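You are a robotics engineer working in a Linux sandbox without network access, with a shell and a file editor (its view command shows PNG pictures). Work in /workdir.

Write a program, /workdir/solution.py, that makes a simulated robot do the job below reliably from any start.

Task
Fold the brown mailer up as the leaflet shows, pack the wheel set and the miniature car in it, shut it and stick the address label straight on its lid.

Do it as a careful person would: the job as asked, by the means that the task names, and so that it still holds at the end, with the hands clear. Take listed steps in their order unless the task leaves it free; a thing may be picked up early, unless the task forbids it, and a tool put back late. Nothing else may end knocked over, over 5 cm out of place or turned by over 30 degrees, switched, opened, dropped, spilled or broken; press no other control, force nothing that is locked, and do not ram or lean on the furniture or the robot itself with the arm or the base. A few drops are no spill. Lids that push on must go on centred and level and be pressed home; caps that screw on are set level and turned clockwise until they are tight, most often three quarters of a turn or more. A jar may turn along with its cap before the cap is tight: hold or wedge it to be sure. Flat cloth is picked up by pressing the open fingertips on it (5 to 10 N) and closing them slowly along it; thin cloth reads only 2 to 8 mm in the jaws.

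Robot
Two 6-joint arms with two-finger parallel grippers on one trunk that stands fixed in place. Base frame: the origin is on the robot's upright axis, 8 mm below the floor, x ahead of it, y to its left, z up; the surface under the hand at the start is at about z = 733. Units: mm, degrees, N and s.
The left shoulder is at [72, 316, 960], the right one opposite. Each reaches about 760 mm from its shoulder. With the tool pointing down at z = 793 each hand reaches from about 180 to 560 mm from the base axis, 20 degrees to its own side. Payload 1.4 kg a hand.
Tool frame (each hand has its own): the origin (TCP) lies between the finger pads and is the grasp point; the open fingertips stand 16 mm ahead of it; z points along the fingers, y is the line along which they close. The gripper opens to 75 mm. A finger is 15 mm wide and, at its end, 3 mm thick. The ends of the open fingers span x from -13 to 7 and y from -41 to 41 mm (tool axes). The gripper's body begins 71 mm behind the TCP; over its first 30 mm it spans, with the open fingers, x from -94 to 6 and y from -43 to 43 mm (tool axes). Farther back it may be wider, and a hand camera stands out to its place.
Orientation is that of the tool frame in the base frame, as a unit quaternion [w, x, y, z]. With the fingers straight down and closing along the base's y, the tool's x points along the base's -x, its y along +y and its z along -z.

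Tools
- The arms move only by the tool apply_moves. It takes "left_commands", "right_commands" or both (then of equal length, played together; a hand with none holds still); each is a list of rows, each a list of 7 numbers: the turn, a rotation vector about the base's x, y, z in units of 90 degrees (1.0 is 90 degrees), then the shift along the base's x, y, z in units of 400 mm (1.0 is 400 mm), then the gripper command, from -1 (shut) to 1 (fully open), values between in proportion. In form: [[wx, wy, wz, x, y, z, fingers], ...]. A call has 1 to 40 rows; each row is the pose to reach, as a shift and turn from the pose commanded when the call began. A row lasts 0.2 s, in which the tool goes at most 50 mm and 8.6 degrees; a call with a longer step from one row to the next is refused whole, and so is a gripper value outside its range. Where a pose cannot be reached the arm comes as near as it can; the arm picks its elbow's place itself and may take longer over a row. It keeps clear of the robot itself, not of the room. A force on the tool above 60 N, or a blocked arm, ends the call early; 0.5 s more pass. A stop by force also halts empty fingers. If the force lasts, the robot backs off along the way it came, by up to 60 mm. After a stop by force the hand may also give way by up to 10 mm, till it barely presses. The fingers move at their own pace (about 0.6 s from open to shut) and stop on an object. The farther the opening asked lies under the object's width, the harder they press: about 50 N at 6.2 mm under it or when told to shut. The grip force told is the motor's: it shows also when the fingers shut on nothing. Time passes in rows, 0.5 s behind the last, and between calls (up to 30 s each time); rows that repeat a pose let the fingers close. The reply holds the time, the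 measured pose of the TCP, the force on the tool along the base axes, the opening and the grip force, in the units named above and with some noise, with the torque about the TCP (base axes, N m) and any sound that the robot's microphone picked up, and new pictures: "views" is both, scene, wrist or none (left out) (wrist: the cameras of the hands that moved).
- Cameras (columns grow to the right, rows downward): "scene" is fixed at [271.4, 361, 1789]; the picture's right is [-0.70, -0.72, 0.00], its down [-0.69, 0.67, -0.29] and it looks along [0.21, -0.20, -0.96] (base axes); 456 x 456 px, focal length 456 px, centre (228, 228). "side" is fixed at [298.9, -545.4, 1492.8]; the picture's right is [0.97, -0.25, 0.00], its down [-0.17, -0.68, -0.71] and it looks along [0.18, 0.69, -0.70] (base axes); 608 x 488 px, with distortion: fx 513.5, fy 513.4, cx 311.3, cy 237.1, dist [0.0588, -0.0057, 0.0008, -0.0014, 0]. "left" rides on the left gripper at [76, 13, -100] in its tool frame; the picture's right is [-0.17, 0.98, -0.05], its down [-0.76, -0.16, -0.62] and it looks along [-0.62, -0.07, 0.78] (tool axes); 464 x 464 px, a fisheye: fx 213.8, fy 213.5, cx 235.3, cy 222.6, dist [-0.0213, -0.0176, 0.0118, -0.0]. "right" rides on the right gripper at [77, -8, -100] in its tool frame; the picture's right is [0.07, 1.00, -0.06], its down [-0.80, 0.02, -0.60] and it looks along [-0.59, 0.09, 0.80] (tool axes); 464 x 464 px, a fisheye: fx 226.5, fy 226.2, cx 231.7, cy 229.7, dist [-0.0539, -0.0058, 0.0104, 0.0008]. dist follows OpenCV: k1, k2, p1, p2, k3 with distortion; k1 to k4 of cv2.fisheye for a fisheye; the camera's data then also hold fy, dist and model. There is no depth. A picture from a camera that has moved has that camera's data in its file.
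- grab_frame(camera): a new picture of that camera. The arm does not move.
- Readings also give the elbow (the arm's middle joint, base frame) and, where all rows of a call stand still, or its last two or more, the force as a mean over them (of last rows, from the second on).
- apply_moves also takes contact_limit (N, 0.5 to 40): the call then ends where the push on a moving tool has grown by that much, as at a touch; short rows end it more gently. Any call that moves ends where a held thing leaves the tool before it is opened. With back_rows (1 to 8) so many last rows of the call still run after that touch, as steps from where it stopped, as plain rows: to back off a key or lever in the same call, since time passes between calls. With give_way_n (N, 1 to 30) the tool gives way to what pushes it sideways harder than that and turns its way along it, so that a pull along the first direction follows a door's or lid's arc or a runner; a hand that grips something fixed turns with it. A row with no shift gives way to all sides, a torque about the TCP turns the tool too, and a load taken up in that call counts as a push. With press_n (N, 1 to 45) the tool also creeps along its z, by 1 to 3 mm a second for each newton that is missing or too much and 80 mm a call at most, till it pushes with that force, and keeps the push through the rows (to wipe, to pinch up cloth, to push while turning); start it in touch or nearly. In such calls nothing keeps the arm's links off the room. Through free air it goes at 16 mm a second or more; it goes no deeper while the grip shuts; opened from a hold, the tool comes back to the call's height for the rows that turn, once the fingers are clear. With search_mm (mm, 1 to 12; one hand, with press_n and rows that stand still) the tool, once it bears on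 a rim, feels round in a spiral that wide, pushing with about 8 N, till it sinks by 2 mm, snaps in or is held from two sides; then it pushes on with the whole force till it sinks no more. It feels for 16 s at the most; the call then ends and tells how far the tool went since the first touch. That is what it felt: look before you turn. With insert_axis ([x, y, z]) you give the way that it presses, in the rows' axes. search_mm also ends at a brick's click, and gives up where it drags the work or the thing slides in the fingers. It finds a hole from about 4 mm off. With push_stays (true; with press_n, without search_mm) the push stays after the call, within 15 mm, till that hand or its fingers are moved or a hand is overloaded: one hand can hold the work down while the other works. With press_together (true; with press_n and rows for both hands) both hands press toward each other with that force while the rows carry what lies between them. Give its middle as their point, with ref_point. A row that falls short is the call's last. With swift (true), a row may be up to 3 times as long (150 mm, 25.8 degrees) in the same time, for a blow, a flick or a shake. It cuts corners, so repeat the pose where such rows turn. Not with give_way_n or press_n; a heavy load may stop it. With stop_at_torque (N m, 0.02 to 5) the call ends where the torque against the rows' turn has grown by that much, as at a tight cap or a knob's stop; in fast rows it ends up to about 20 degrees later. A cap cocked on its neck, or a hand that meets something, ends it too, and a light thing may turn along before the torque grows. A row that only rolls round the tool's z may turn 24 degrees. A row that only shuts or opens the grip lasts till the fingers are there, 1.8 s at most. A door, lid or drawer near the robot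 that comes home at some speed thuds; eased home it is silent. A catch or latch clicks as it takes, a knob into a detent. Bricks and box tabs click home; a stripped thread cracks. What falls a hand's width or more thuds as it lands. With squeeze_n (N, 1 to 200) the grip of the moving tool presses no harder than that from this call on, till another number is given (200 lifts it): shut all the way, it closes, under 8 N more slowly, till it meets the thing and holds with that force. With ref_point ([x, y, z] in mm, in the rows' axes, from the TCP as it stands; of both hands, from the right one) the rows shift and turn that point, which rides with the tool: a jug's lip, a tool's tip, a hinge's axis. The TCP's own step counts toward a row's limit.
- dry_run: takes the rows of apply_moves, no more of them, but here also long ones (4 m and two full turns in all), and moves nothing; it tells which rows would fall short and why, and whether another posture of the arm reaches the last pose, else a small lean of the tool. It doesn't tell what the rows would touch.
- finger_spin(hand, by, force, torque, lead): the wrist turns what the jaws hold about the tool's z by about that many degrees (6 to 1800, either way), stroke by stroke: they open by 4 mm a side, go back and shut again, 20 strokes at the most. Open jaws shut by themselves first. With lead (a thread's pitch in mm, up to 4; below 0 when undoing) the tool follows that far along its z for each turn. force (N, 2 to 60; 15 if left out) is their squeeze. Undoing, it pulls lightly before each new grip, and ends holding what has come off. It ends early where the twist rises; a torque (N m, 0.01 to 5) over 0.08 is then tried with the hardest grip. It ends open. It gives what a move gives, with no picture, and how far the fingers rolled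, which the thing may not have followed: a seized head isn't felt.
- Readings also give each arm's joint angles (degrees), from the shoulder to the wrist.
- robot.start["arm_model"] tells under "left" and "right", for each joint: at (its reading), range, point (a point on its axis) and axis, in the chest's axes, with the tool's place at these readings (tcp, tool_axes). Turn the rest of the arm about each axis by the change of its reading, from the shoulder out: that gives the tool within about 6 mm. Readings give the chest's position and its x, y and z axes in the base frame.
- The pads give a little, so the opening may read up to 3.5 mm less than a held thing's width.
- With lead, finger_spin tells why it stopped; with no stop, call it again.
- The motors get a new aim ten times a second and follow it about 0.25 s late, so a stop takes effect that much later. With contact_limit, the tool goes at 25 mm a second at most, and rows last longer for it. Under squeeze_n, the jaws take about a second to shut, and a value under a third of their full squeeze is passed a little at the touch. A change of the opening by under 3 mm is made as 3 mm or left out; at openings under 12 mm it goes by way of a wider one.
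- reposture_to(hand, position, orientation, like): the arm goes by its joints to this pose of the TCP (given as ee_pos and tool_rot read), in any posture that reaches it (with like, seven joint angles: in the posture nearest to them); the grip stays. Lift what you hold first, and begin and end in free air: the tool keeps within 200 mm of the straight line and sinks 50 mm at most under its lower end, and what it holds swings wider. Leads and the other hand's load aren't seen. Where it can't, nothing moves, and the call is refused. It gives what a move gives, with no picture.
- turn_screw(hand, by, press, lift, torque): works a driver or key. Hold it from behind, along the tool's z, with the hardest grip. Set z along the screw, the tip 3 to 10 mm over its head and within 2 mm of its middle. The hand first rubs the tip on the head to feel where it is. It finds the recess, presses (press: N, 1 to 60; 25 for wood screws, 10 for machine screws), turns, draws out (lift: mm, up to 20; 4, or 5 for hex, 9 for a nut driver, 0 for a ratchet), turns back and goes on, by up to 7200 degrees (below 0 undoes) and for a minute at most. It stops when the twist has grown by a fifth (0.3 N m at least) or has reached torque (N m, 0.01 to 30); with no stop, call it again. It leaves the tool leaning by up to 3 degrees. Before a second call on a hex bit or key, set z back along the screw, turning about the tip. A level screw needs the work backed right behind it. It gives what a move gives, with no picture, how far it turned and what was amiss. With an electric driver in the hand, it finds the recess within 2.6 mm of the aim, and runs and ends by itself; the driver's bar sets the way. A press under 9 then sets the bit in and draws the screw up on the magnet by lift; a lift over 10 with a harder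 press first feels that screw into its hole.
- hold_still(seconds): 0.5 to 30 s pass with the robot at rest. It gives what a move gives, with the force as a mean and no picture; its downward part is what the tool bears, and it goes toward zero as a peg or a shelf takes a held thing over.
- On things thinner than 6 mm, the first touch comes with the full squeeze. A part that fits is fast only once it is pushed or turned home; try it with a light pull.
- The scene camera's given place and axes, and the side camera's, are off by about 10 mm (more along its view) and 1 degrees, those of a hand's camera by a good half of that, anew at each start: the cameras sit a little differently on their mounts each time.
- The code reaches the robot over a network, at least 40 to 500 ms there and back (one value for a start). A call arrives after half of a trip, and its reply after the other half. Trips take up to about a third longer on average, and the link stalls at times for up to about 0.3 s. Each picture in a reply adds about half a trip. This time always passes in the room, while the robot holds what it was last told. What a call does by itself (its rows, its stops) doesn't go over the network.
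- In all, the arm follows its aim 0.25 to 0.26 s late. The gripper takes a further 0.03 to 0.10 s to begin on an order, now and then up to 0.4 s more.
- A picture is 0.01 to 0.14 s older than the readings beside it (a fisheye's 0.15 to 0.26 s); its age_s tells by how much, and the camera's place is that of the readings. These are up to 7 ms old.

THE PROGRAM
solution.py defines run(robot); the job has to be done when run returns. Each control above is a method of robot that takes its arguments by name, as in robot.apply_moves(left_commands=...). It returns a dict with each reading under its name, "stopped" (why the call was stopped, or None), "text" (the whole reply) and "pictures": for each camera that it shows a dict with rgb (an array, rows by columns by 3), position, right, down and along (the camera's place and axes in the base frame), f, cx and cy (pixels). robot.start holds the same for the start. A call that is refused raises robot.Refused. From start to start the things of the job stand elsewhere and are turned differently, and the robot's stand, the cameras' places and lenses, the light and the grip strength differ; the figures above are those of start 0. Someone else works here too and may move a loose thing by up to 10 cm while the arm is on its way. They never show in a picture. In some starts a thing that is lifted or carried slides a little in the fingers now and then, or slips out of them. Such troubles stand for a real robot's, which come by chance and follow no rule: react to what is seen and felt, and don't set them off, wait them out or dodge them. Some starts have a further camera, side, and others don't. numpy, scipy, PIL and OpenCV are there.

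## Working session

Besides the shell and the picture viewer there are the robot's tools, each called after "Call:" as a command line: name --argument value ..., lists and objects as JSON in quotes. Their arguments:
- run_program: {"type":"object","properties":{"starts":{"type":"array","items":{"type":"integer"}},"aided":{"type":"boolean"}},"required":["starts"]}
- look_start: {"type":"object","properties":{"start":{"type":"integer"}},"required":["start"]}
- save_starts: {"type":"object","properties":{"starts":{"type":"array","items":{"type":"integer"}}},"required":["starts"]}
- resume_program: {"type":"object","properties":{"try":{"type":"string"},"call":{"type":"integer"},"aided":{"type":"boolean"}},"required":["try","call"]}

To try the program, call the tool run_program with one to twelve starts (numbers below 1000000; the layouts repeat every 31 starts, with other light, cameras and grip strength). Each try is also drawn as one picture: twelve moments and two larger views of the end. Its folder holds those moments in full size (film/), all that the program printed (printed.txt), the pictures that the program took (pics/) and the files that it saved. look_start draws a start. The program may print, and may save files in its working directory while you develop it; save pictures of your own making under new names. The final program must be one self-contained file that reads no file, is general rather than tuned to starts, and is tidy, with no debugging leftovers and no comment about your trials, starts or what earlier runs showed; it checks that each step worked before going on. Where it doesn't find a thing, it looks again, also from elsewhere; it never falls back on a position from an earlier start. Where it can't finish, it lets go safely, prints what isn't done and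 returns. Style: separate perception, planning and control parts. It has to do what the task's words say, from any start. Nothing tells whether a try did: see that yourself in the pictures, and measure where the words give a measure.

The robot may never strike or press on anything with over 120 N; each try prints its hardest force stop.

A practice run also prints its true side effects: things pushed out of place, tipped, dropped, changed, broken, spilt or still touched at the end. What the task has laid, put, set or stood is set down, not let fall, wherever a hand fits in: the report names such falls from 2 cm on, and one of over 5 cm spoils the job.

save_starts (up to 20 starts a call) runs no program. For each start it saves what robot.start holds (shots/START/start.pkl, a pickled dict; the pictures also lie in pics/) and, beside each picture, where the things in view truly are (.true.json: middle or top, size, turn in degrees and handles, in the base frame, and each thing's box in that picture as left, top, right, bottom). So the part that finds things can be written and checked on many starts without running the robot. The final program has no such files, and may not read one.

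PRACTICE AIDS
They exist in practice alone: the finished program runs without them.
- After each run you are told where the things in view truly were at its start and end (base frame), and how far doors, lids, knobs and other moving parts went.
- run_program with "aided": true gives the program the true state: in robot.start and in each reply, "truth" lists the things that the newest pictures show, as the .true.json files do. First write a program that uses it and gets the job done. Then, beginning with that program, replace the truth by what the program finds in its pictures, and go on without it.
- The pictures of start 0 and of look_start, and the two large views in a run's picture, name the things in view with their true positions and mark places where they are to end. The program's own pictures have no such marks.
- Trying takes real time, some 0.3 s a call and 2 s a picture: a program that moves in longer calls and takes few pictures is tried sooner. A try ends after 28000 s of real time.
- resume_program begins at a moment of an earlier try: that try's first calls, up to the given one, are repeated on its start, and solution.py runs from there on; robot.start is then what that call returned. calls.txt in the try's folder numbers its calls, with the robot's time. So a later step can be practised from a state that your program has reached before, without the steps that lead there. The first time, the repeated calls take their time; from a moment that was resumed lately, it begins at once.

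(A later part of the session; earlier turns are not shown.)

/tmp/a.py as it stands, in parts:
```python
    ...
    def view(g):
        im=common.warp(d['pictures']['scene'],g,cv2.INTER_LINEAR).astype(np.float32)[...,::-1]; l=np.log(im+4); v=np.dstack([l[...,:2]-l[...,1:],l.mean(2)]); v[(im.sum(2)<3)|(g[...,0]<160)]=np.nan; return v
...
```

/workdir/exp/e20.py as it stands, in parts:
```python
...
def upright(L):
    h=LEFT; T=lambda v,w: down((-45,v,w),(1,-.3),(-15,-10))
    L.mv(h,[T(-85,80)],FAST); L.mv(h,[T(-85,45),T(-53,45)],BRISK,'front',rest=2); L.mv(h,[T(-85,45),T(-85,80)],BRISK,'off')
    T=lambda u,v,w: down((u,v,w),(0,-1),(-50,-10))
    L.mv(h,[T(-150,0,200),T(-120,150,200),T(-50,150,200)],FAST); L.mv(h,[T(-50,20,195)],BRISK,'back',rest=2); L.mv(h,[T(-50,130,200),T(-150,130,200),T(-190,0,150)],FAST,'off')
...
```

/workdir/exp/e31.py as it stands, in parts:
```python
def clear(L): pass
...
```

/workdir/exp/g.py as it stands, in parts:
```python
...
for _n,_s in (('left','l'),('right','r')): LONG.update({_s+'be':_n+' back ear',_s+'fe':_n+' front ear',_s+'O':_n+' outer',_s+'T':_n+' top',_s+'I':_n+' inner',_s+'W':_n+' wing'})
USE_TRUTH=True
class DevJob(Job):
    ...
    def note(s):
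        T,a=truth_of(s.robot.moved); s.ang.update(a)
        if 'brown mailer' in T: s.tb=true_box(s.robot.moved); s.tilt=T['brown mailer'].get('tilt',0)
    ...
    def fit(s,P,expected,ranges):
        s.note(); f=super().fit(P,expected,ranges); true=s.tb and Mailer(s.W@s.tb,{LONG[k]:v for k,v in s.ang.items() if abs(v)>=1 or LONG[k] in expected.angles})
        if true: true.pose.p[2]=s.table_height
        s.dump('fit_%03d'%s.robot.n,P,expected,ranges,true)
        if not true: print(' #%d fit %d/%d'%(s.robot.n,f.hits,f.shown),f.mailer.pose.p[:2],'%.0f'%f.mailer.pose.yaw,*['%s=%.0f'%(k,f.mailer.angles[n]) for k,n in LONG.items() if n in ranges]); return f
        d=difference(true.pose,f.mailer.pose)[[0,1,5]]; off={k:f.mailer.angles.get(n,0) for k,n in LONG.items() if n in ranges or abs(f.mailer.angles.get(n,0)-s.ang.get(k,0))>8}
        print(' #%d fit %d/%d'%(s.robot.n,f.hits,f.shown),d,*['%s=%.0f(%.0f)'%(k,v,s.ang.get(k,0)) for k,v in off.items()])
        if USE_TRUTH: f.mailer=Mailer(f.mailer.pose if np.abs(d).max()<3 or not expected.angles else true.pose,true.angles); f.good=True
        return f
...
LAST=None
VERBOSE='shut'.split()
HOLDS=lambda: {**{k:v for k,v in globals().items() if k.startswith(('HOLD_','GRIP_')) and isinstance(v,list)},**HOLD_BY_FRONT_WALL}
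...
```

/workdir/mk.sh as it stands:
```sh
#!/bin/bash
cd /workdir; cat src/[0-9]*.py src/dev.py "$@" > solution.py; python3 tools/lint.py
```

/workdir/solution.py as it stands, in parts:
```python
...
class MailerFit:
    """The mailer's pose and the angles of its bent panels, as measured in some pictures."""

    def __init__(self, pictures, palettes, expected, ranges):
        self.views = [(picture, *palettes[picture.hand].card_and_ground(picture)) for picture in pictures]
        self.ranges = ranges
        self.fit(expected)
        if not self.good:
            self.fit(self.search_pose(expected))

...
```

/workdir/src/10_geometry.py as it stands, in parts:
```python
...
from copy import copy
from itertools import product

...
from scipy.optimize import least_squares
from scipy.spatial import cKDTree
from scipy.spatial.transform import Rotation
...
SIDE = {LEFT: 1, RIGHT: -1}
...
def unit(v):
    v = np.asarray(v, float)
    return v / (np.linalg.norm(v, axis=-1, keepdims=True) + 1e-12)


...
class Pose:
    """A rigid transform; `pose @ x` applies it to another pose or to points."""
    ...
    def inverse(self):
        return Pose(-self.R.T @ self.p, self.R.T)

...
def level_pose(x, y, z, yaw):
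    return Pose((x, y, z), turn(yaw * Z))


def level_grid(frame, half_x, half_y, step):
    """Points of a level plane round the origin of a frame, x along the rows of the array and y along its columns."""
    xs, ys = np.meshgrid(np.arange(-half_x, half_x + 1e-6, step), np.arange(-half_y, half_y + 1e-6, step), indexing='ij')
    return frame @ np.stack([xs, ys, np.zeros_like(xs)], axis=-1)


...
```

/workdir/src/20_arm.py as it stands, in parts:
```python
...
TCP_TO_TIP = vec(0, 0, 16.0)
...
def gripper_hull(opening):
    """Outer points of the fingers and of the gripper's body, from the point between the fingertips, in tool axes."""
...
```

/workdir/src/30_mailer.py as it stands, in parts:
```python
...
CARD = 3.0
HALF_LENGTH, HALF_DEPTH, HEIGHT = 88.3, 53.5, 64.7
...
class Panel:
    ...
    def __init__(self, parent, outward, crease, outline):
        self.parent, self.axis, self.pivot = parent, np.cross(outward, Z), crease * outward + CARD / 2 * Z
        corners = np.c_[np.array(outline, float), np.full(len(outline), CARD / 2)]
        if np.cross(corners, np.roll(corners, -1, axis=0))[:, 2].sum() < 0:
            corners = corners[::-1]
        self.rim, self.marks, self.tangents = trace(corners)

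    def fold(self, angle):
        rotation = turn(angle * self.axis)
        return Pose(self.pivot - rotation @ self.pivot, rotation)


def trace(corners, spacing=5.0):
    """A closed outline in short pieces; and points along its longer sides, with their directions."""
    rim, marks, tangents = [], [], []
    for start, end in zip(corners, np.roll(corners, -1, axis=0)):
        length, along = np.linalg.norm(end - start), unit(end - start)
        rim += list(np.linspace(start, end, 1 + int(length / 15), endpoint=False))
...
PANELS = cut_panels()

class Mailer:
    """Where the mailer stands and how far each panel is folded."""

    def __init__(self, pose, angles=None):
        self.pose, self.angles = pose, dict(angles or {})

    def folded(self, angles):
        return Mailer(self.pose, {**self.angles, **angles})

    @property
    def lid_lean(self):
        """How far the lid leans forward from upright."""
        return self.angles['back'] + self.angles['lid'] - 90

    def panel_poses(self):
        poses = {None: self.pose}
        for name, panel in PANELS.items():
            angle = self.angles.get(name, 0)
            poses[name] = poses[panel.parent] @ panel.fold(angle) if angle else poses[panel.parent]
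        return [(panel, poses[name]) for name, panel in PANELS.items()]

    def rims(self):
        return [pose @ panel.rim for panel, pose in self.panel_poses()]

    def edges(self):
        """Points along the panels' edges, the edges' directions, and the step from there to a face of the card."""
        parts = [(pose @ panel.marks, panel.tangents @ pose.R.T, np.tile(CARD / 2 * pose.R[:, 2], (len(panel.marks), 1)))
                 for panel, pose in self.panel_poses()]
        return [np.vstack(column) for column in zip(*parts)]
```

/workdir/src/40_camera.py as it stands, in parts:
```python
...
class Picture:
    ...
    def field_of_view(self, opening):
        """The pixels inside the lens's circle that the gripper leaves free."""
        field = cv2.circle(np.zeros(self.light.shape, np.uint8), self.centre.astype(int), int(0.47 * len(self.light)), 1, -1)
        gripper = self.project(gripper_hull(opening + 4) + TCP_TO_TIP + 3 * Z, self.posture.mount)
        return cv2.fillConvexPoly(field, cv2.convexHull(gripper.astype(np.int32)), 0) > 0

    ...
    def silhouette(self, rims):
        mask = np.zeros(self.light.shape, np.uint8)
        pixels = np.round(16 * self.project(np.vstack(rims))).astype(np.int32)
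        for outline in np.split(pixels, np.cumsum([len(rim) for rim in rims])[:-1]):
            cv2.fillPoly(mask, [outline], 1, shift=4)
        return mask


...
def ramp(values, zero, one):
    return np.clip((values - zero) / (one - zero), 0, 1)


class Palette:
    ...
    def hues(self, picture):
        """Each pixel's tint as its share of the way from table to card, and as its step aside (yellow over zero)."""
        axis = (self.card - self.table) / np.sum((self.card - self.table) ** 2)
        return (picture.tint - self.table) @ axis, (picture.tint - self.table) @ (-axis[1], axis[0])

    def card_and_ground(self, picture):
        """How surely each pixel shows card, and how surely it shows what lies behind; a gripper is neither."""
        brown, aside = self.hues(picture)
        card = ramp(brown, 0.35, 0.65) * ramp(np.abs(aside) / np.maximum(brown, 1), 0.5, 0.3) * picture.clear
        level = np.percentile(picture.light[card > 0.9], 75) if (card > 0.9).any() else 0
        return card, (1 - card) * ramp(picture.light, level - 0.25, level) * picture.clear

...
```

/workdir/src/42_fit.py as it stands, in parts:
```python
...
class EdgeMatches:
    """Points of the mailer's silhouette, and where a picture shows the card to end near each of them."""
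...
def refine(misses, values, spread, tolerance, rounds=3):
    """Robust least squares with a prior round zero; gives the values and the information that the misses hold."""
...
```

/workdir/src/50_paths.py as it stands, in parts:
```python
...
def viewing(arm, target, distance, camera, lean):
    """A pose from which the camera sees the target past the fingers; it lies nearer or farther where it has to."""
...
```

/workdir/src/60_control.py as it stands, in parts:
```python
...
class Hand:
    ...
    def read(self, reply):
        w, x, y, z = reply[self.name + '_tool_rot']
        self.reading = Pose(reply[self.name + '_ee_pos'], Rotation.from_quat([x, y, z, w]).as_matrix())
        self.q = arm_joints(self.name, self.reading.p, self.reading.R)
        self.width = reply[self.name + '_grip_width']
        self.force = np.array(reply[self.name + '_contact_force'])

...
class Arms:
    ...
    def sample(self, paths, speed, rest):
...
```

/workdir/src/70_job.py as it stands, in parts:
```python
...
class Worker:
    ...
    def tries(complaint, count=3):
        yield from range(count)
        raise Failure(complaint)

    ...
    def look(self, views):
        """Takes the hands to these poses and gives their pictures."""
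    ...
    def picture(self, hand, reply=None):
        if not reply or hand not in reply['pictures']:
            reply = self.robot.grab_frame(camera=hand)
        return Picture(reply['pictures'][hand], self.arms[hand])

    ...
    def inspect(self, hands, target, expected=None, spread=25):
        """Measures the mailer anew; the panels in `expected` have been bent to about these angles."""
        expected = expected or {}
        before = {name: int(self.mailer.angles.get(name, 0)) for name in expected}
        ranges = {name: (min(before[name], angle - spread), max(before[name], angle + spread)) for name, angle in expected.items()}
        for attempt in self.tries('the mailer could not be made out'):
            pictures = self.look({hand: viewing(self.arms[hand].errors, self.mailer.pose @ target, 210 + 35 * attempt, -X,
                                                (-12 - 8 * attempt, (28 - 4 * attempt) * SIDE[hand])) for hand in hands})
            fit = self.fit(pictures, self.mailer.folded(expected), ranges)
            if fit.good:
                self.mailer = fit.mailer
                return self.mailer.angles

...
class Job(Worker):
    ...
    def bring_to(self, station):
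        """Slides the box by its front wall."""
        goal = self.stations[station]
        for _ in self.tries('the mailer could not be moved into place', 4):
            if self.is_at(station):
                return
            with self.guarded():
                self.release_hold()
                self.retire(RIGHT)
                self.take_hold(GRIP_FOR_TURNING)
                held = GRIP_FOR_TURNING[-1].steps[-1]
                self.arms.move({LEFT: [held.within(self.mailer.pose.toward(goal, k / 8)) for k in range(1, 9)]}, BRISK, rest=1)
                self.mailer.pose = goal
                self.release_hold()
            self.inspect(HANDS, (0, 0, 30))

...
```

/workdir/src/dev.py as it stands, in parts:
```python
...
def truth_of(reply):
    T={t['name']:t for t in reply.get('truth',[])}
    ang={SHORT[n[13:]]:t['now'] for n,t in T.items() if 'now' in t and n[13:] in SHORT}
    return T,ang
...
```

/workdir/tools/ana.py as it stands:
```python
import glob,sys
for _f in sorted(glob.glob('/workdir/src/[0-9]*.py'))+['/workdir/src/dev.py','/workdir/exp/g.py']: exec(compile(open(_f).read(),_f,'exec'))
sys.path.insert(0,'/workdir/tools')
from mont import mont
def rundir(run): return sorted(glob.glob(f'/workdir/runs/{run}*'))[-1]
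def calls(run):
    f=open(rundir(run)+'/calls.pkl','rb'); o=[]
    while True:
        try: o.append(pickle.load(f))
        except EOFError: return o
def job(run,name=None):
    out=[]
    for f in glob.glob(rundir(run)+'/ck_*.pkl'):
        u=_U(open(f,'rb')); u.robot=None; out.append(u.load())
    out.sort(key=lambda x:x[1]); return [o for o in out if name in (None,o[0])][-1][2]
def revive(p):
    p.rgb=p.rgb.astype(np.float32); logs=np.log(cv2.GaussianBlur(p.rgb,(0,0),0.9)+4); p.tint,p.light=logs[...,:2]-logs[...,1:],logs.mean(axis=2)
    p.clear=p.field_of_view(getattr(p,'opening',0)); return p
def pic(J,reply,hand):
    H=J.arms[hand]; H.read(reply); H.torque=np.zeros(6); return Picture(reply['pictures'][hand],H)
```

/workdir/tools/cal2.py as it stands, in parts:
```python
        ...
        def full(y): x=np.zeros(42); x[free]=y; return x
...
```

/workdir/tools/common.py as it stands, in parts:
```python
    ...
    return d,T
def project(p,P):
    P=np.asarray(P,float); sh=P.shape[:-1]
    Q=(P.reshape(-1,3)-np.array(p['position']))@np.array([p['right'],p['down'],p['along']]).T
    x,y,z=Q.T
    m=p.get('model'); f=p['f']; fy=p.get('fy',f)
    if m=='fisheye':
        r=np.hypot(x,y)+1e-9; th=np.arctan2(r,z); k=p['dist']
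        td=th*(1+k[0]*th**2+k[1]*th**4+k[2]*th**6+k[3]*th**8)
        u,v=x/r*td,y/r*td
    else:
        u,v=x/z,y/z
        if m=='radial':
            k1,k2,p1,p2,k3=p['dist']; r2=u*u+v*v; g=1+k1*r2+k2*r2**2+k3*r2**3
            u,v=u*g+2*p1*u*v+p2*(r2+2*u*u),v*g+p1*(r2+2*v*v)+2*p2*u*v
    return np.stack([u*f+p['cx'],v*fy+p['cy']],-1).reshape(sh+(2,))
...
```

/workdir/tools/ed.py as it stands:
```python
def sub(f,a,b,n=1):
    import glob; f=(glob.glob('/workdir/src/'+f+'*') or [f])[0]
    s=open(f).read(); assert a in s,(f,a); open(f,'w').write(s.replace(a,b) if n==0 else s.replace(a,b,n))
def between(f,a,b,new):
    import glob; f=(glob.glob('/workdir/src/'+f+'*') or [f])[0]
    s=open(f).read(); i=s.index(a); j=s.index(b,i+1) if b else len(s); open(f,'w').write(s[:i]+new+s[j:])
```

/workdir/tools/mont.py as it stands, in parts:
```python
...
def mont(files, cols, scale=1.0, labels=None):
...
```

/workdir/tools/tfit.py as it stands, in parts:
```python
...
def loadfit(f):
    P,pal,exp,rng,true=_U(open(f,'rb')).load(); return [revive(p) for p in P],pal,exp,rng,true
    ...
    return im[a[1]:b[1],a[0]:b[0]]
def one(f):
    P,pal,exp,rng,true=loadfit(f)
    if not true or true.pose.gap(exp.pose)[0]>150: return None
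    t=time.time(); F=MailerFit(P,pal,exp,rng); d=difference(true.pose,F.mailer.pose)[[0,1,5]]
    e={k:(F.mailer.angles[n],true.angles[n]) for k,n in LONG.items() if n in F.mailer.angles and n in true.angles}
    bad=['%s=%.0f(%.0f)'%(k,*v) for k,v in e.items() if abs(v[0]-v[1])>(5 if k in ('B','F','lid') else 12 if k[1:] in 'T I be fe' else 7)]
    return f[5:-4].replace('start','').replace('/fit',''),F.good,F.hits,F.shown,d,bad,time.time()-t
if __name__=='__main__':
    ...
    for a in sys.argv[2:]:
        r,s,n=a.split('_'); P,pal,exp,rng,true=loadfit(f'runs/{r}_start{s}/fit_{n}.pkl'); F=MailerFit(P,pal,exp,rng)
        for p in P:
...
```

View /tmp/m.png

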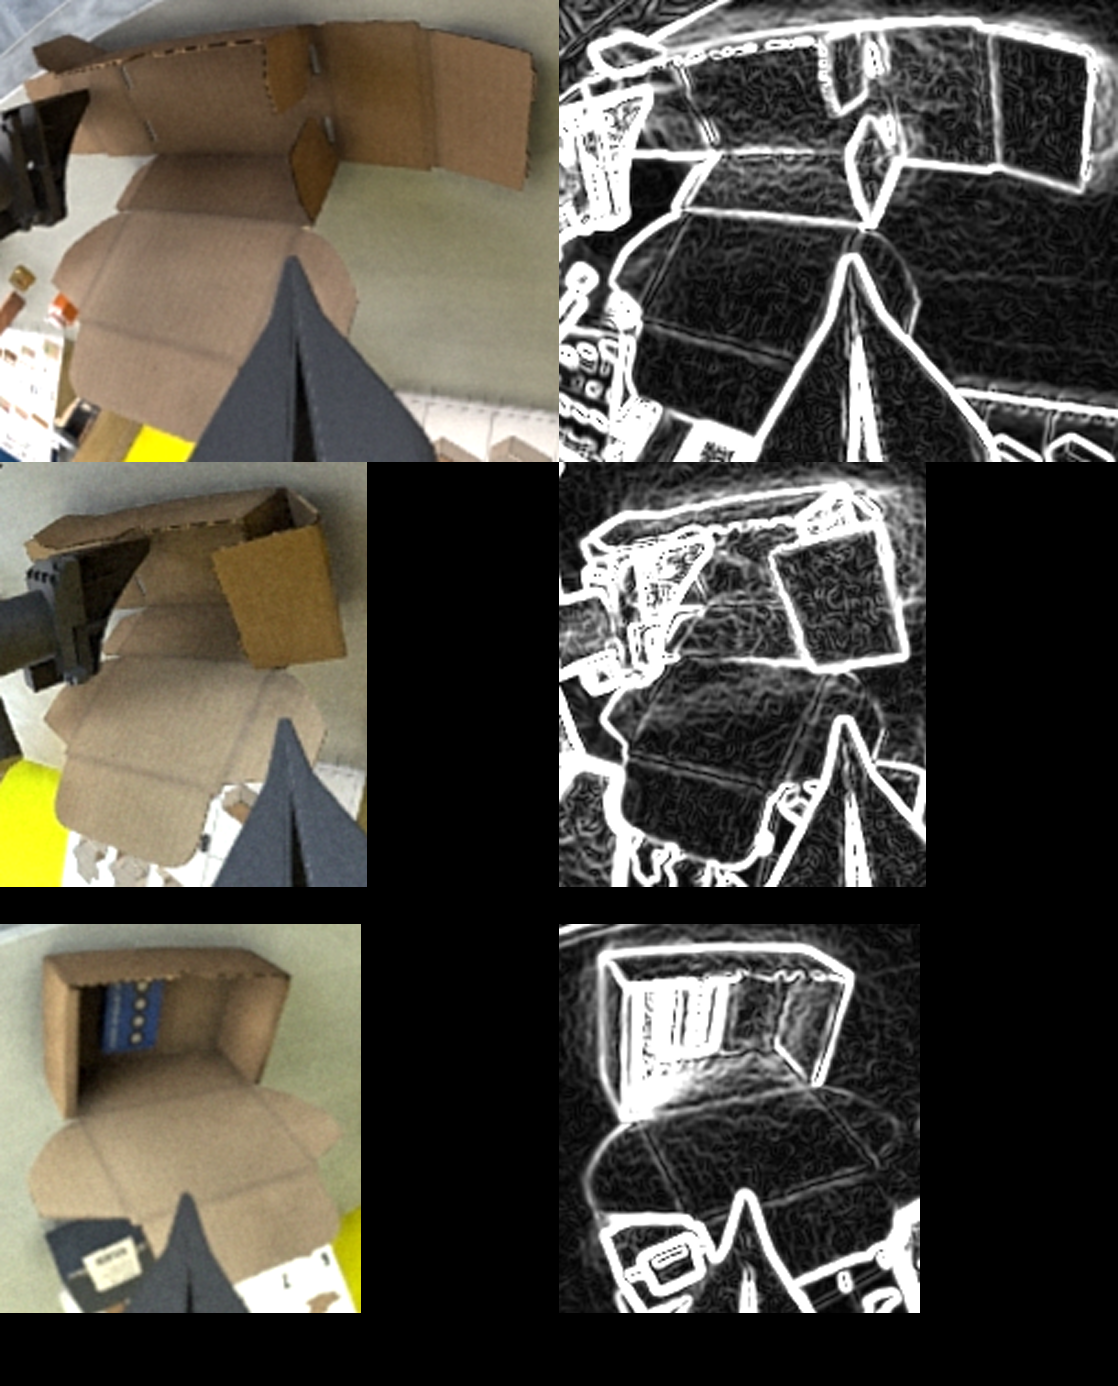

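```bash
cd /workdir && cp -r src /tmp/src_bak1 && cat > /tmp/p.py <<'E'
exec(open('/workdir/tools/ed.py').read())
between('40_',"        gripper = self.project(gripper_hull(opening + 4)","    def project(",'''        hull = gripper_hull(opening + 4)
        for part in (hull[:, 2] >= -55, hull[:, 2] <= -55):
            pixels = self.project(hull[part] + TCP_TO_TIP + 3 * Z, self.posture.mount)
            cv2.fillConvexPoly(field, cv2.convexHull(pixels.astype(np.int32)), 0)
        return field > 0

''')
sub('30_',"        self.rim, self.marks, self.tangents = trace(corners)\n","""        self.rim, self.marks, self.tangents = trace(corners)
        self.sides = ConvexHull(corners[:, :2]).equations
""")
sub('30_',"""        return Pose(self.pivot - rotation @ self.pivot, rotation)
""","""        return Pose(self.pivot - rotation @ self.pivot, rotation)

    def hides(self, points, eye):
        \"\"\"Which points, given in the frame of the flat panel, it hides from an eye.\"\"\"
        depth, height = points[:, 2] - CARD / 2, eye[2] - CARD / 2
        crossing = points + (eye - points) * (depth / (depth - height + 1e-9))[:, None]
        return (depth * np.sign(height) < -1) & np.all(crossing[:, :2] @ self.sides[:, :2].T + self.sides[:, 2] < 2, axis=1)
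""")
sub('10_',"from scipy.spatial import cKDTree","from scipy.spatial import ConvexHull, cKDTree")
sub('10_',"from itertools import product","from functools import cached_property\nfrom itertools import product")
between('30_',"class Mailer:","",'''class Mailer:
    """Where the mailer stands and how far each panel is folded."""

    def __init__(self, pose, angles=None):
        self.pose, self.angles = pose, dict(angles or {})

    def folded(self, angles):
        return Mailer(self.pose, {**self.angles, **angles})

    @property
    def lid_lean(self):
        """How far the lid leans forward from upright."""
        return self.angles['back'] + self.angles['lid'] - 90

    @cached_property
    def panel_poses(self):
        poses = {None: self.pose}
        for name, panel in PANELS.items():
            angle = self.angles.get(name, 0)
            poses[name] = poses[panel.parent] @ panel.fold(angle) if angle else poses[panel.parent]
        return [(panel, poses[name]) for name, panel in PANELS.items()]

    def rims(self):
        return [pose @ panel.rim for panel, pose in self.panel_poses]

    def edges(self):
        """Points along the panels' edges, the edges' directions, and the step from there to a face of the card."""
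        parts = [(pose @ panel.marks, panel.tangents @ pose.R.T, np.tile(CARD / 2 * pose.R[:, 2], (len(panel.marks), 1)))
                 for panel, pose in self.panel_poses]
        return [np.vstack(column) for column in zip(*parts)]

    def hides(self, points, eye):
        return np.any([panel.hides(pose.inverse() @ points, pose.inverse() @ eye) for panel, pose in self.panel_poses], axis=0)
''')
sub('70_',"                self.mailer.pose = goal\n","                self.mailer = Mailer(goal, self.mailer.angles)\n")
E
python3 /tmp/p.py && cat > src/44_track.py <<'E'


# =====================================================================================================
# Perception: the mailer as it is being folded
# =====================================================================================================

class View:
    """A picture with what it shows of card, of the ground behind it, and of edges."""

    def __init__(self, picture, palette):
        self.picture = picture
        self.card, self.ground = palette.card_and_ground(picture)
        image = np.dstack([picture.light, 0.3 * cv2.GaussianBlur(np.clip(palette.hues(picture)[0], -0.3, 1), (0, 0), 1.0)])
        self.slopes = np.dstack([cv2.Sobel(image, -1, *order) / 8 for order in ((1, 0), (0, 1))]).astype(np.float32)
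        self.open = cv2.dilate(self.card + self.ground, np.ones((5, 5))).astype(np.float32) * picture.clear


class PanelMatches:
    """Points of the panels' edges that aren't hidden, and the clearest edge of the picture near each of them."""

    def __init__(self, view, mailer, radius):
        points, tangents, _ = mailer.edges()
        self.picture, pixels = view.picture, view.picture.project(points)
        along = view.picture.project(points + tangents) - pixels
        shown = (np.linalg.norm(along, axis=1) > 0.35) & (sample(view.open, pixels) > 0.5) & ~mailer.hides(points, view.picture.pose.p)
        along = unit(along)
        normals, offsets = np.c_[along[:, 1], -along[:, 0]], np.arange(-radius - 1, radius + 1.1, 0.5)
        slopes = sample(view.slopes, pixels[:, None] + normals[:, None] * offsets[:, None])[shown].reshape(-1, len(offsets), 2, 2)
        across, lengthwise = (np.linalg.norm(np.einsum('nd,nkdc->nkc', way[shown], slopes), axis=2) for way in (normals, along))
        peak = (across >= np.roll(across, 1, axis=1)) & (across >= np.roll(across, -1, axis=1)) & (np.abs(offsets) <= radius)
        strength = peak * ramp(across - 2 * lengthwise, G0, G1) * (1 - (offsets / (radius + 1)) ** 2)
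        best = strength.max(axis=1)
        self.support, self.shown, self.found = best.sum(), len(best), np.flatnonzero(shown)[best > 0.3]
        self.normals = normals[self.found]
        self.pixels = pixels[self.found] + offsets[strength.argmax(axis=1)[best > 0.3], None] * self.normals

    def misses(self, edges, camera):
        return np.sum((self.picture.project(edges[0][self.found], camera) - self.pixels) * self.normals, axis=1) / WI


G0, G1, WI, BASE, COV, PRI = 0.004, 0.025, 2.0, 0.35, 0.004, 0.05


class MailerFit:
    """The mailer's pose and the angles of its bent panels, as measured in some pictures."""

    def __init__(self, pictures, palettes, expected, ranges):
        self.views = [View(picture, palettes[picture.hand]) for picture in pictures]
        self.expected, self.ranges = expected, ranges
        self.fit(expected)
        if not self.good:
            self.fit(self.search_pose(expected))

    def cover(self, mailer):
        rims = mailer.rims()
        return sum(np.sum((view.card - view.ground)[view.picture.silhouette(rims) > 0]) for view in self.views)

    def support(self, mailer):
        matches = [PanelMatches(view, mailer, 3) for view in self.views]
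        return sum(found.support - BASE * found.shown for found in matches) + (COV and COV * self.cover(mailer))

    def search_pose(self, mailer):
        for reach, step, turns in ((120, 20, (0,)), (20, 10, range(-40, 41, 8)), (10, 5, (-4, 0, 4))):
            poses = [level_pose(*p, mailer.pose.yaw + yaw) for p in level_grid(mailer.pose, reach, reach, step).reshape(-1, 3) for yaw in turns]
            mailer = max((Mailer(pose, mailer.angles) for pose in poses), key=self.cover)
        return mailer

    def search_angles(self, mailer):
        for name, (low, high) in self.ranges.items():
            mailer = max((mailer.folded({name: angle}) for angle in range(low, high + 1, 3)),
                         key=lambda trial: self.support(trial) - PRI * abs(trial.angles[name] - self.expected.angles[name]))
        return mailer

    def adjust(self, start, stages):
        """Draws the model's edges onto those of the pictures; gives it, and how many points of its outline show and match."""
        names = list(start.angles)

        def changed(values):
            return Mailer(start.pose @ level_pose(*values[:2], 0, values[2]),
                          {name: start.angles[name] + change for name, change in zip(names, values[3:])})

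        def misses(values, matches):
            edges = changed(values).edges()
            return np.concatenate([found.misses(edges, found.picture.pose) for found in matches])

        values, spread = np.zeros(3 + len(names)), np.r_[15, 15, 6, np.full(len(names), 6.0)]
        for radius, tolerance in stages:
            outline = [EdgeMatches(view.picture, view.card, view.ground, changed(values), radius) for view in self.views]
            inner = [PanelMatches(view, changed(values), radius) for view in self.views if radius <= 10]
            values, _ = refine(lambda values: misses(values, outline + inner), values, spread, tolerance, rounds=2)
        return changed(values), sum(found.shown.sum() for found in outline), int(np.sum(np.abs(misses(values, outline)) < 1.8))

    def fit(self, start):
        rough, *_ = self.adjust(start, ((18, 4), (10, 2), (5, 1)))
        self.mailer, self.shown, self.hits = self.adjust(self.search_angles(rough), ((6, 1.5), (3, 0.7)))
        self.good = self.hits >= max(30, 0.55 * self.shown)
E
sed -i "s/if true: true.pose.p\[2\]=s.table_height/if true: true.pose.p[2]=s.table_height/" exp/g.py; time python3 tools/tfit.py 06 07
```

```text
065_4_119  225/375 [ 1.8  1.  -0.2] flap=9(-14)
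065_4_143  246/420 [-0.9 -0.4 -0.2] B=71(82) lid=5(-1)
065_4_158  152/257 [-0.5  0.7 -0.2] lT=15(1)
065_4_169 BAD 137/250 [-1.   0.  -0.2] lT=14(0) lI=14(28)
065_4_180  155/270 [ 0.7  0.3 -0.2] lT=30(1) lI=31(62)
067_4_150  229/413 [-1.  -0.1 -0.1] lid=5(-1)
067_4_165 BAD 126/245 [-0.5  0.3 -0.1]
067_4_190  140/250 [-0.3 -0.3 -0.4] F=73(86)
067_4_205 BAD 5/241 [19.9 22.  40. ] lO=97(90) lT=92(69) lI=97(109)
067_4_213 BAD 105/216 [ 0.2 -2.6  1. ] lid=6(-1) lO=92(-0) lT=69(8) lI=112(82)
067_4_236  157/238 [ 0.1  0.3 -0.3] lid=5(-1)
067_4_252 BAD 120/235 [ 0.6 -3.   0. ] rfe=100(86) rT=93(0) rI=88(16)
068_4_190  150/268 [-1.  -0.3 -0.3] F=75(86)
068_4_207 BAD 7/233 [-15.    8.5  42.2] lT=0(35)
069_4_190 BAD 143/269 [-0.9 -0.1 -0.2] F=73(86)
071_4_190 BAD 121/243 [-0.8 -0.2 -0.4] F=73(86)
071_4_207  132/228 [-1.2  0.3 -0.9] lT=51(83)
071_4_287  152/259 [ 0.5 -0.3  0.4] rI=68(107)
072_4_255  198/250 [ 1.1 -0.5 -0.1] rT=55(83)
072_4_336  405/528 [-0.4 -1.1 -0. ] flap=101(88)
074_7_163  322/467 [ 0.8 -0.7  0. ] B=78(87)
074_7_203  220/303 [0.6 0.8 0.1] F=71(88)
074_7_218  171/250 [-0.  -0.7 -0.5] lT=54(90)
074_7_272  211/260 [ 1.4 -0.2  0.2] rT=51(89)
074_7_276 BAD 15/201 [ 1.5  0.7 44. ]
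074_7_289 BAD 14/194 [ 4.2  1.9 44.4] B=84(89)
074_7_381  352/481 [ 1.6 -1.   0.5] lid=28(34) flap=91(75)
074_7_397  437/579 [ 2.5 -0.2  0.2] flap=68(61)
074_7_414  332/532 [ 1.1 -1.3  0.5] flap=81(71)
97 rms [2.8 2.5 8.7] t 0.4 ratio [ 2.1 49.6 74.2]
real	0m19.399s
user	0m36.814s
sys	0m0.717s
```

```bash
cd /workdir && cat > tools/vfit.py <<'E'
import sys; args=sys.argv[1:]; __name__='x'
exec(open('/workdir/tools/tfit.py').read())
ims=[]; S=float(os.environ.get('S',2.2))
for a in args:
    r,s,n,*k=a.split('_'); P,pal,exp,rng,true=loadfit(f'runs/{r}_start{s}/fit_{n}.pkl'); F=MailerFit(P,pal,exp,rng)
    for p in [P[int(i)] for i in k] or P:
        q=p.project(np.vstack((true or F.mailer).rims())).astype(int); a0=np.maximum(q.min(0)-8,0); b=q.max(0)+8
        im=cv2.resize((255*(p.rgb[...,::-1]/230)**.7*(0.6+0.4*p.clear[...,None]))[a0[1]:b[1],a0[0]:b[0]].clip(0,255).astype(np.uint8),None,fx=S,fy=S,interpolation=cv2.INTER_CUBIC)
        for m,c in ((true,(0,0,255)),(F.mailer,(0,255,0))):
            if m:
                pts=m.edges()[0]; pts=pts[~m.hides(pts,p.pose.p)]
                for x in (p.project(pts)-a0+.5)*S: cv2.circle(im,(x*16).astype(int),18,c,-1,cv2.LINE_AA,4)
        ims.append(im)
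cv2.imwrite('/tmp/m.png',mont(ims,int(os.environ.get('C',2))))
E
python3 tools/vfit.py 074_7_203 074_7_163 074_7_276
```

```text
(no output)
```

View /tmp/m.png

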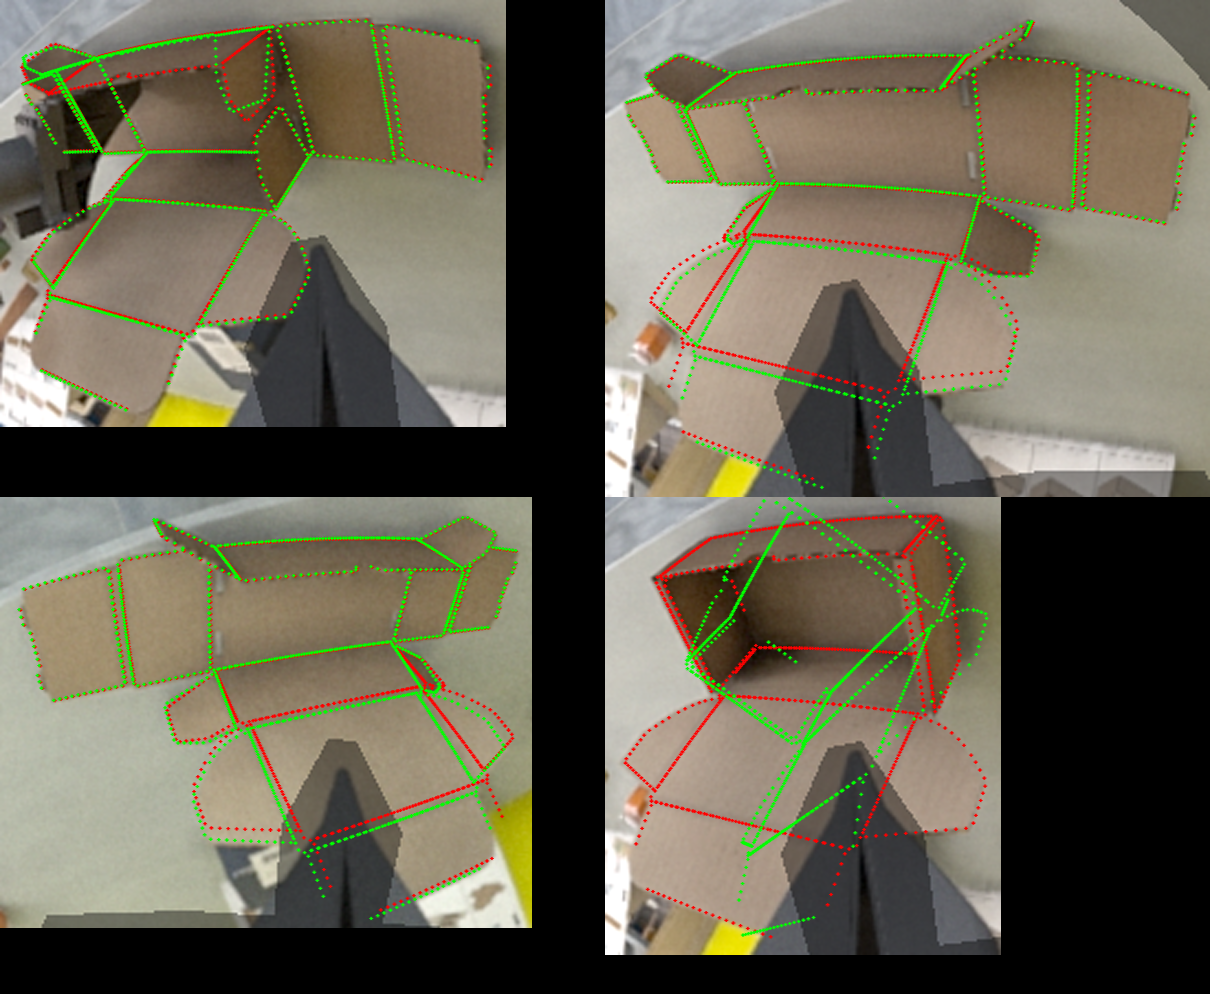

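```bash
cd /workdir && cat > /tmp/p.py <<'E'
exec(open('/workdir/tools/ed.py').read())
between('44_',"class MailerFit:","",'''class MailerFit:
    """The mailer's pose and the angles of its bent panels, as measured in some pictures."""

    def __init__(self, pictures, palettes, expected, ranges):
        self.views = [View(picture, palettes[picture.hand]) for picture in pictures]
        self.expected = expected
        self.ranges = {**{wall: (66, 96) for wall in ('back', 'front') if expected.angles.get(wall, 0) > 60}, **ranges}
        self.mailer = self.fit(expected)
        if not self.good:
            self.mailer = max([self.mailer] + [self.fit(start) for start in self.search_poses(expected)], key=self.support)

    @property
    def good(self):
        matches = [PanelMatches(view, self.mailer, 2) for view in self.views]
        self.hits, self.shown = sum(len(found.found) for found in matches), sum(found.shown for found in matches)
        return self.hits >= max(60, GOOD * self.shown)

    def cover(self, mailer):
        rims = mailer.rims()
        return sum(np.sum((view.card - 0.3 * view.ground)[view.picture.silhouette(rims) > 0]) for view in self.views)

    def support(self, mailer):
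        return sum(found.support - BASE * found.shown for found in [PanelMatches(view, mailer, 3) for view in self.views])

    def search_poses(self, mailer):
        """For each of several turns, the place where the mailer covers most card."""
        def best_near(middle, reach, step, yaw):
            return max((Mailer(level_pose(*p, yaw), mailer.angles) for p in level_grid(middle.pose, reach, reach, step).reshape(-1, 3)), key=self.cover)

        rough = best_near(mailer, 120, 20, mailer.pose.yaw)
        return [best_near(rough, 24, 8, mailer.pose.yaw + turned) for turned in range(-36, 37, 12)]

    def search_angles(self, mailer):
        for name, (low, high) in self.ranges.items():
            mailer = max((mailer.folded({name: angle}) for angle in range(low, high + 1, 3)),
                         key=lambda trial: self.support(trial) - PRI * abs(trial.angles[name] - self.expected.angles[name]))
        return mailer

    def adjust(self, start, stages):
        """Draws the model's edges onto those of the pictures."""
        names = [name for name in start.angles if 'top' not in name]

        def changed(values):
            return Mailer(start.pose @ level_pose(*values[:2], 0, values[2]), start.angles).folded(
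                {name: start.angles[name] + change for name, change in zip(names, values[3:])})

        def misses(values):
            edges = changed(values).edges()
            return np.concatenate([found.misses(edges, found.picture.pose) for found in matches])

        values, spread = np.zeros(3 + len(names)), np.r_[15, 15, 6, np.full(len(names), 6.0)]
        for radius, tolerance in stages:
            matches = [EdgeMatches(view.picture, view.card, view.ground, changed(values), radius) for view in self.views]
            matches += [PanelMatches(view, changed(values), radius) for view in self.views if radius <= 10]
            values, _ = refine(misses, values, spread, tolerance, rounds=2)
        return changed(values)

    def fit(self, start):
        rough = self.adjust(start, ((18, 4), (10, 2), (5, 1)))
        return self.adjust(self.search_angles(Mailer(rough.pose, start.angles)), ((6, 1.5), (3, 0.7)))
''')
sub('44_',"G0, G1, WI, BASE, COV, PRI = 0.004, 0.025, 2.0, 0.35, 0.004, 0.05","G0, G1, WI, BASE, GOOD, PRI = 0.002, 0.02, 2.0, 0.35, 0.45, 0.05")
sub('exp/g.py',"f.mailer=Mailer(f.mailer.pose if np.abs(d).max()<3 or not expected.angles else true.pose,true.angles); f.good=True","f=type('F',(),dict(mailer=Mailer(f.mailer.pose if np.abs(d).max()<3 or not expected.angles else true.pose,true.angles),good=True))")
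sub('exp/g.py',"s.note(); f=super().fit(P,expected,ranges);","s.note(); f=super().fit(P,expected,ranges); f.good;")
sub('tools/tfit.py',"return f[5:-4]","""if WRONG:
        for dd in ((12,0,0),(0,12,0),(0,0,8),(25,25,10)):
            G=copy(F); G.mailer=Mailer(F.mailer.pose@level_pose(*dd[:2],0,dd[2]),F.mailer.angles); G.mailer=G.adjust(G.mailer,((3,.7),)); G.good; print('%.2f'%(G.hits/G.shown),end=' ') if G.hits/G.shown>.45 else 0
    return f[5:-4]""")
sub('tools/tfit.py',"def one(f):","WRONG=os.environ.get('WRONG'); exec(os.environ.get('P',''))\ndef one(f):")
sub('tools/tfit.py',"if abs(v[0]-v[1])>","if k[1:]!='T' and abs(v[0]-v[1])>")
E
python3 /tmp/p.py; time WRONG=1 python3 tools/tfit.py 06 07
```

```text
0.64 0.72 0.47 0.69 0.74 0.48 0.62 0.55 0.45 0.57 0.51 0.46 0.57 0.59 0.50 0.47 0.64 0.52 0.50 0.63 0.56 0.47 0.61 0.48 0.47 0.62 0.53 0.51 0.62 0.57 0.51 0.57 0.55 0.53 0.49 0.67 0.49 0.54 0.60 0.53 0.62 0.54 0.58 0.52 0.56 0.48 0.57 0.59 0.53 0.67 0.61 0.50 0.73 0.59 0.51 0.71 0.76 0.60 0.75 0.55 0.56 0.61 0.51 0.78 0.77 0.63 0.76 0.54 0.46 0.59 0.65 0.45 0.61 0.73 0.47 0.67 0.80 0.50 0.57 0.56 0.45 0.67 0.64 0.48 0.73 0.49 0.56 0.46 0.64 0.45 0.56 0.46 0.65 0.49 0.67 0.53 0.47 0.59 0.48 0.64 0.67 0.77 0.66 0.84 0.65 0.64 0.79 0.71 0.63 0.81 0.58 0.62 0.80 0.59 0.64 0.80 0.52 0.59 0.52 0.49 0.73 0.75 0.47 0.68 0.69 0.49 0.65 0.67 0.45 0.65 0.68 0.48 0.65 0.69 0.50 0.64 0.67 0.49 0.66 0.68 0.51 0.66 0.69 0.51 0.51 0.52 0.65 0.72 0.49 0.63 0.70 0.47 0.62 0.53 0.48 0.61 0.54 0.48 0.58 0.59 0.49 0.59 0.53 0.65 0.55 0.48 0.63 0.50 0.46 0.62 0.55 0.46 0.59 0.58 0.45 0.59 0.48 0.49 0.56 0.48 0.49 0.61 0.57 0.52 0.58 0.55 0.53 0.77 0.59 0.64 0.62 0.51 0.68 0.68 0.60 0.78 0.63 0.73 0.80 0.69 0.62 0.87 0.77 0.62 0.84 0.52 0.75 0.46 0.49 0.58 0.50 0.59 0.55 0.51 0.55 0.51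 0.59 0.49 0.48 0.65 0.50 0.48 0.52 0.50 0.64 0.49 0.59 0.54 0.60 0.64 0.58 0.55 0.68 0.59 0.52 0.79 0.69 0.55 0.67 0.71 0.52 0.55 0.58 0.56 0.68 0.58 0.59 0.74 0.60 0.61 0.76 0.58 0.68 0.78 065_4_119  1075/1484 [ 1.8  0.9 -0.2] flap=14(-14)
065_4_143  1270/1689 [-0.4 -0.3 -0.2] B=72(82)
065_4_148  567/814 [ 0.7  0.3 -0.4] F=69(85)
065_4_169  557/808 [-1.1  0.  -0.2] lI=14(28)
065_4_170  587/819 [ 0.   0.3 -0.3] F=68(85)
065_4_180  579/792 [ 0.7  0.3 -0.2] lI=31(62)
067_4_205  576/762 [-0.8  0.1 -0.3] lI=46(109)
067_4_213  330/711 [-67.9  -2.4  -0.8] F=70(78) lO=87(-0) lI=111(82)
067_4_252  602/814 [ 0.5 -2.8  0. ] rfe=100(86) rI=86(16)
071_4_287  540/642 [ 0.5 -0.3  0.4] rI=68(107)
074_7_163  1309/1701 [ 1.  -0.7  0. ] B=78(87)
074_7_381  689/814 [ 1.4 -1.1  0.5] flap=86(75)
97 rms [7.  0.9 0.3] t 0.6 ratio [46.4 67.1 75.8]
real	0m36.214s
user	0m58.763s
sys	0m0.601s
```

```bash
cd /workdir && cat > /tmp/p.py <<'E'
exec(open('/workdir/tools/ed.py').read())
between('44_',"    @property\n    def good","    def cover",'''    @property
    def good(self):
        """Whether most of the outline lies where the card ends; the upright lid is left out, for it looks pale."""
        low = self.mailer.edges()[0][:, 2] < self.mailer.pose.p[2] + HEIGHT + 5
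        outlines = [EdgeMatches(view.picture, view.card, view.ground, self.mailer, 2) for view in self.views]
        self.hits, self.shown = np.sum([(outline.found & low, outline.shown & low) for outline in outlines], axis=(0, 2))
        return self.hits >= max(25, GOOD * self.shown)

''')
sub('44_',"0.35, 0.45, 0.05","0.35, 0.6, 0.05")
sub('tools/tfit.py',"G.mailer=G.adjust(G.mailer,((3,.7),)); ","")
sub('tools/tfit.py',"G.hits/G.shown>.45","G.hits/G.shown>.55")
E
python3 /tmp/p.py; time WRONG=1 python3 tools/tfit.py 06 07; for p in "G0,G1=.004,.03" "WI=1.2" "BASE=.25"; do echo $p; P=$p python3 tools/tfit.py 06 07 | grep -v "^065\|067_4_2" | cut -c1-100; done
```

```text
0.79 0.59 0.82 0.56 0.62 0.63 0.91 0.63 0.63 0.61 0.59 0.58 0.56 0.57 0.57 0.67 0.56 0.60 0.74 0.61 0.76 0.71 0.70 0.64 0.67 0.67 0.61 0.61 0.68 0.64 0.67 0.64 0.61 0.64 0.64 0.69 0.58 0.59 0.62 0.71 0.73 0.67 0.68 0.67 0.70 0.65 0.63 0.70 0.61 0.66 0.63 0.72 0.64 0.73 0.63 0.72 0.63 0.72 0.64 0.70 0.61 0.71 0.61 0.64 0.75 0.67 0.67 0.73 0.65 0.58 0.60 0.68 0.68 0.60 0.56 0.63 0.63 0.72 0.67 0.68 0.72 0.69 0.69 0.67 0.69 0.65 0.74 0.72 0.69 0.64 0.58 0.57 0.72 0.58 065_4_119  206/266 [ 1.8  0.9 -0.2] flap=14(-14)
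065_4_143  238/302 [-0.4 -0.3 -0.2] B=72(82)
065_4_148  164/198 [ 0.7  0.3 -0.4] F=69(85)
065_4_169  132/184 [-1.1  0.  -0.2] lI=14(28)
065_4_170  131/187 [ 0.   0.3 -0.3] F=68(85)
065_4_180  171/201 [ 0.7  0.3 -0.2] lI=31(62)
067_4_205  95/141 [-0.8  0.1 -0.3] lI=46(109)
067_4_213  118/171 [ 0.3 -1.6  0.6] F=69(78) lid=4(-1) lO=92(-0) lI=111(82)
067_4_252  123/185 [ 0.5 -2.8  0. ] rfe=100(86) rI=86(16)
068_4_207 BAD 104/185 [ 0.5  0.4 -0.4]
071_4_287  155/201 [ 0.5 -0.3  0.4] rI=68(107)
074_7_163  293/345 [ 1.  -0.7  0. ] B=78(87)
074_7_381  215/285 [ 1.4 -1.1  0.5] flap=86(75)
97 rms [1.1 0.9 0.3] t 0.6 ratio [56.2 68.5 88. ]
G0,G1=.004,.03
067_4_155  152/184 [ 0.8  1.2 -0.1] F=67(85)
068_4_207 BAD 102/180 [ 0.7  0.4 -0.4]
071_4_287  155/201 [ 0.5 -0.3  0.4] rI=68(107)
074_7_163  293/344 [ 0.8 -0.7  0. ] B=78(87)
074_7_381  218/284 [ 1.4 -1.1  0.5] flap=84(75)
97 rms [1.1 0.9 0.3] t 0.5 ratio [56.7 66.8 87.1]
WI=1.2
067_4_150  229/288 [-1.3 -0.3 -0.1] lid=5(-1)
068_4_207 BAD 99/169 [ 1.1  0.1 -0.4] lI=54(70)
071_4_287  154/197 [ 0.5 -0.6  0.4] rI=68(107)
074_7_163  296/346 [ 1.1 -0.9  0. ] B=78(87)
074_7_381  208/274 [ 1.2 -1.   0.5] flap=89(75)
97 rms [1.2 0.9 0.3] t 0.6 ratio [58.6 68.  88.4]
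BASE=.25
067_4_155  156/199 [ 0.7  0.9 -0.2] F=68(85)
068_4_207 BAD 104/185 [ 0.5  0.4 -0.4]
071_4_287  155/201 [ 0.5 -0.3  0.4] rI=68(107)
074_7_163  293/345 [ 1.  -0.7  0. ] B=78(87)
074_7_381  216/287 [ 1.3 -1.1  0.5] flap=82(75)
97 rms [1.1 0.9 0.3] t 0.5 ratio [56.2 68.5 87.9]
real	0m35.488s
user	0m55.813s
sys	0m0.581s
```

```bash
cd /workdir && cat > /tmp/p.py <<'E'
exec(open('/workdir/tools/ed.py').read())
between('44_',"G0, G1, WI, BASE","class MailerFit","")
sub('44_',"G0, G1)","0.002, 0.02)"); sub('44_'," / WI"," / 2"); sub('44_',"BASE *","0.35 *"); sub('44_',"PRI *","0.05 *")
between('44_',"        if not self.good:","    def cover",'''        if self.agreement() < 0.75:
            self.mailer = max([self.mailer] + [self.fit(start) for start in self.search_poses(expected)], key=self.support)
        self.good = self.agreement() > 0.52

    def agreement(self):
        """The share of the outline that lies where the card ends; the upright lid is left out, for it looks pale."""
        low = self.mailer.edges()[0][:, 2] < self.mailer.pose.p[2] + HEIGHT + 5
        outlines = [EdgeMatches(view.picture, view.card, view.ground, self.mailer, 2) for view in self.views]
        found, shown = np.sum([(outline.found & low, outline.shown & low) for outline in outlines], axis=(0, 2))
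        return found / max(shown, 50)

''')
between('70_',"        for attempt in self.tries('the mailer could not be made out'):","            fit = self.fit(pictures, self.mailer.folded",'''        leans = ((-12, 28), (-4, 46)) if expected else ((-12, 28),)
        for attempt in self.tries('the mailer could not be made out'):
            pictures = []
            for ahead, aside in leans:
                pictures += self.look({hand: viewing(self.arms[hand].errors, self.mailer.pose @ target, 210 + 35 * attempt, -X,
                                                     (ahead - 8 * attempt, (aside - 4 * attempt) * SIDE[hand])) for hand in hands})
''')
s=open('exp/g.py').read()
s=s.replace("f.good; ","").replace("fit %d/%d'%(s.robot.n,f.hits,f.shown)","fit %.2f'%(s.robot.n,f.agreement())").replace("USE_TRUTH=True","USE_TRUTH=False")
s=s.replace("if n in ranges or abs(f.mailer.angles.get(n,0)-s.ang.get(k,0))>8}","if n in ranges and abs(f.mailer.angles[n])>5 or k in truth_of(s.robot.moved)[1] and k[1:]!='T' and abs(f.mailer.angles.get(n,0)-s.ang.get(k,0))>8}")
s=s.replace("        print(' #%d fit %.2f'%(s.robot.n,f.agreement()),d,","        if off or np.abs(d).max()>2 or f.agreement()<.7: print(' #%d fit %.2f'%(s.robot.n,f.agreement()),d.round().astype(int),")
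s=s.replace("VERBOSE='shut'.split()","VERBOSE=''.split()")
open('exp/g.py','w').write(s)
E
python3 /tmp/p.py; sed -i 's/F.hits,F.shown/100*F.agreement(),100/' tools/tfit.py; ./mk.sh exp/g.py; time python3 tools/tfit.py 07 | tail -4
```

```text
071_4_287  77/100 [ 0.5 -0.3  0.4] rI=68(107)
074_7_163  84/100 [ 1.  -0.7  0. ] B=78(87)
074_7_381  75/100 [ 1.4 -1.1  0.5] flap=86(75)
58 rms [1.2 0.9 0.3] t 1.0 ratio [60.8 70.6 88.2]
real	0m35.104s
user	0m59.834s
sys	0m0.372s
```

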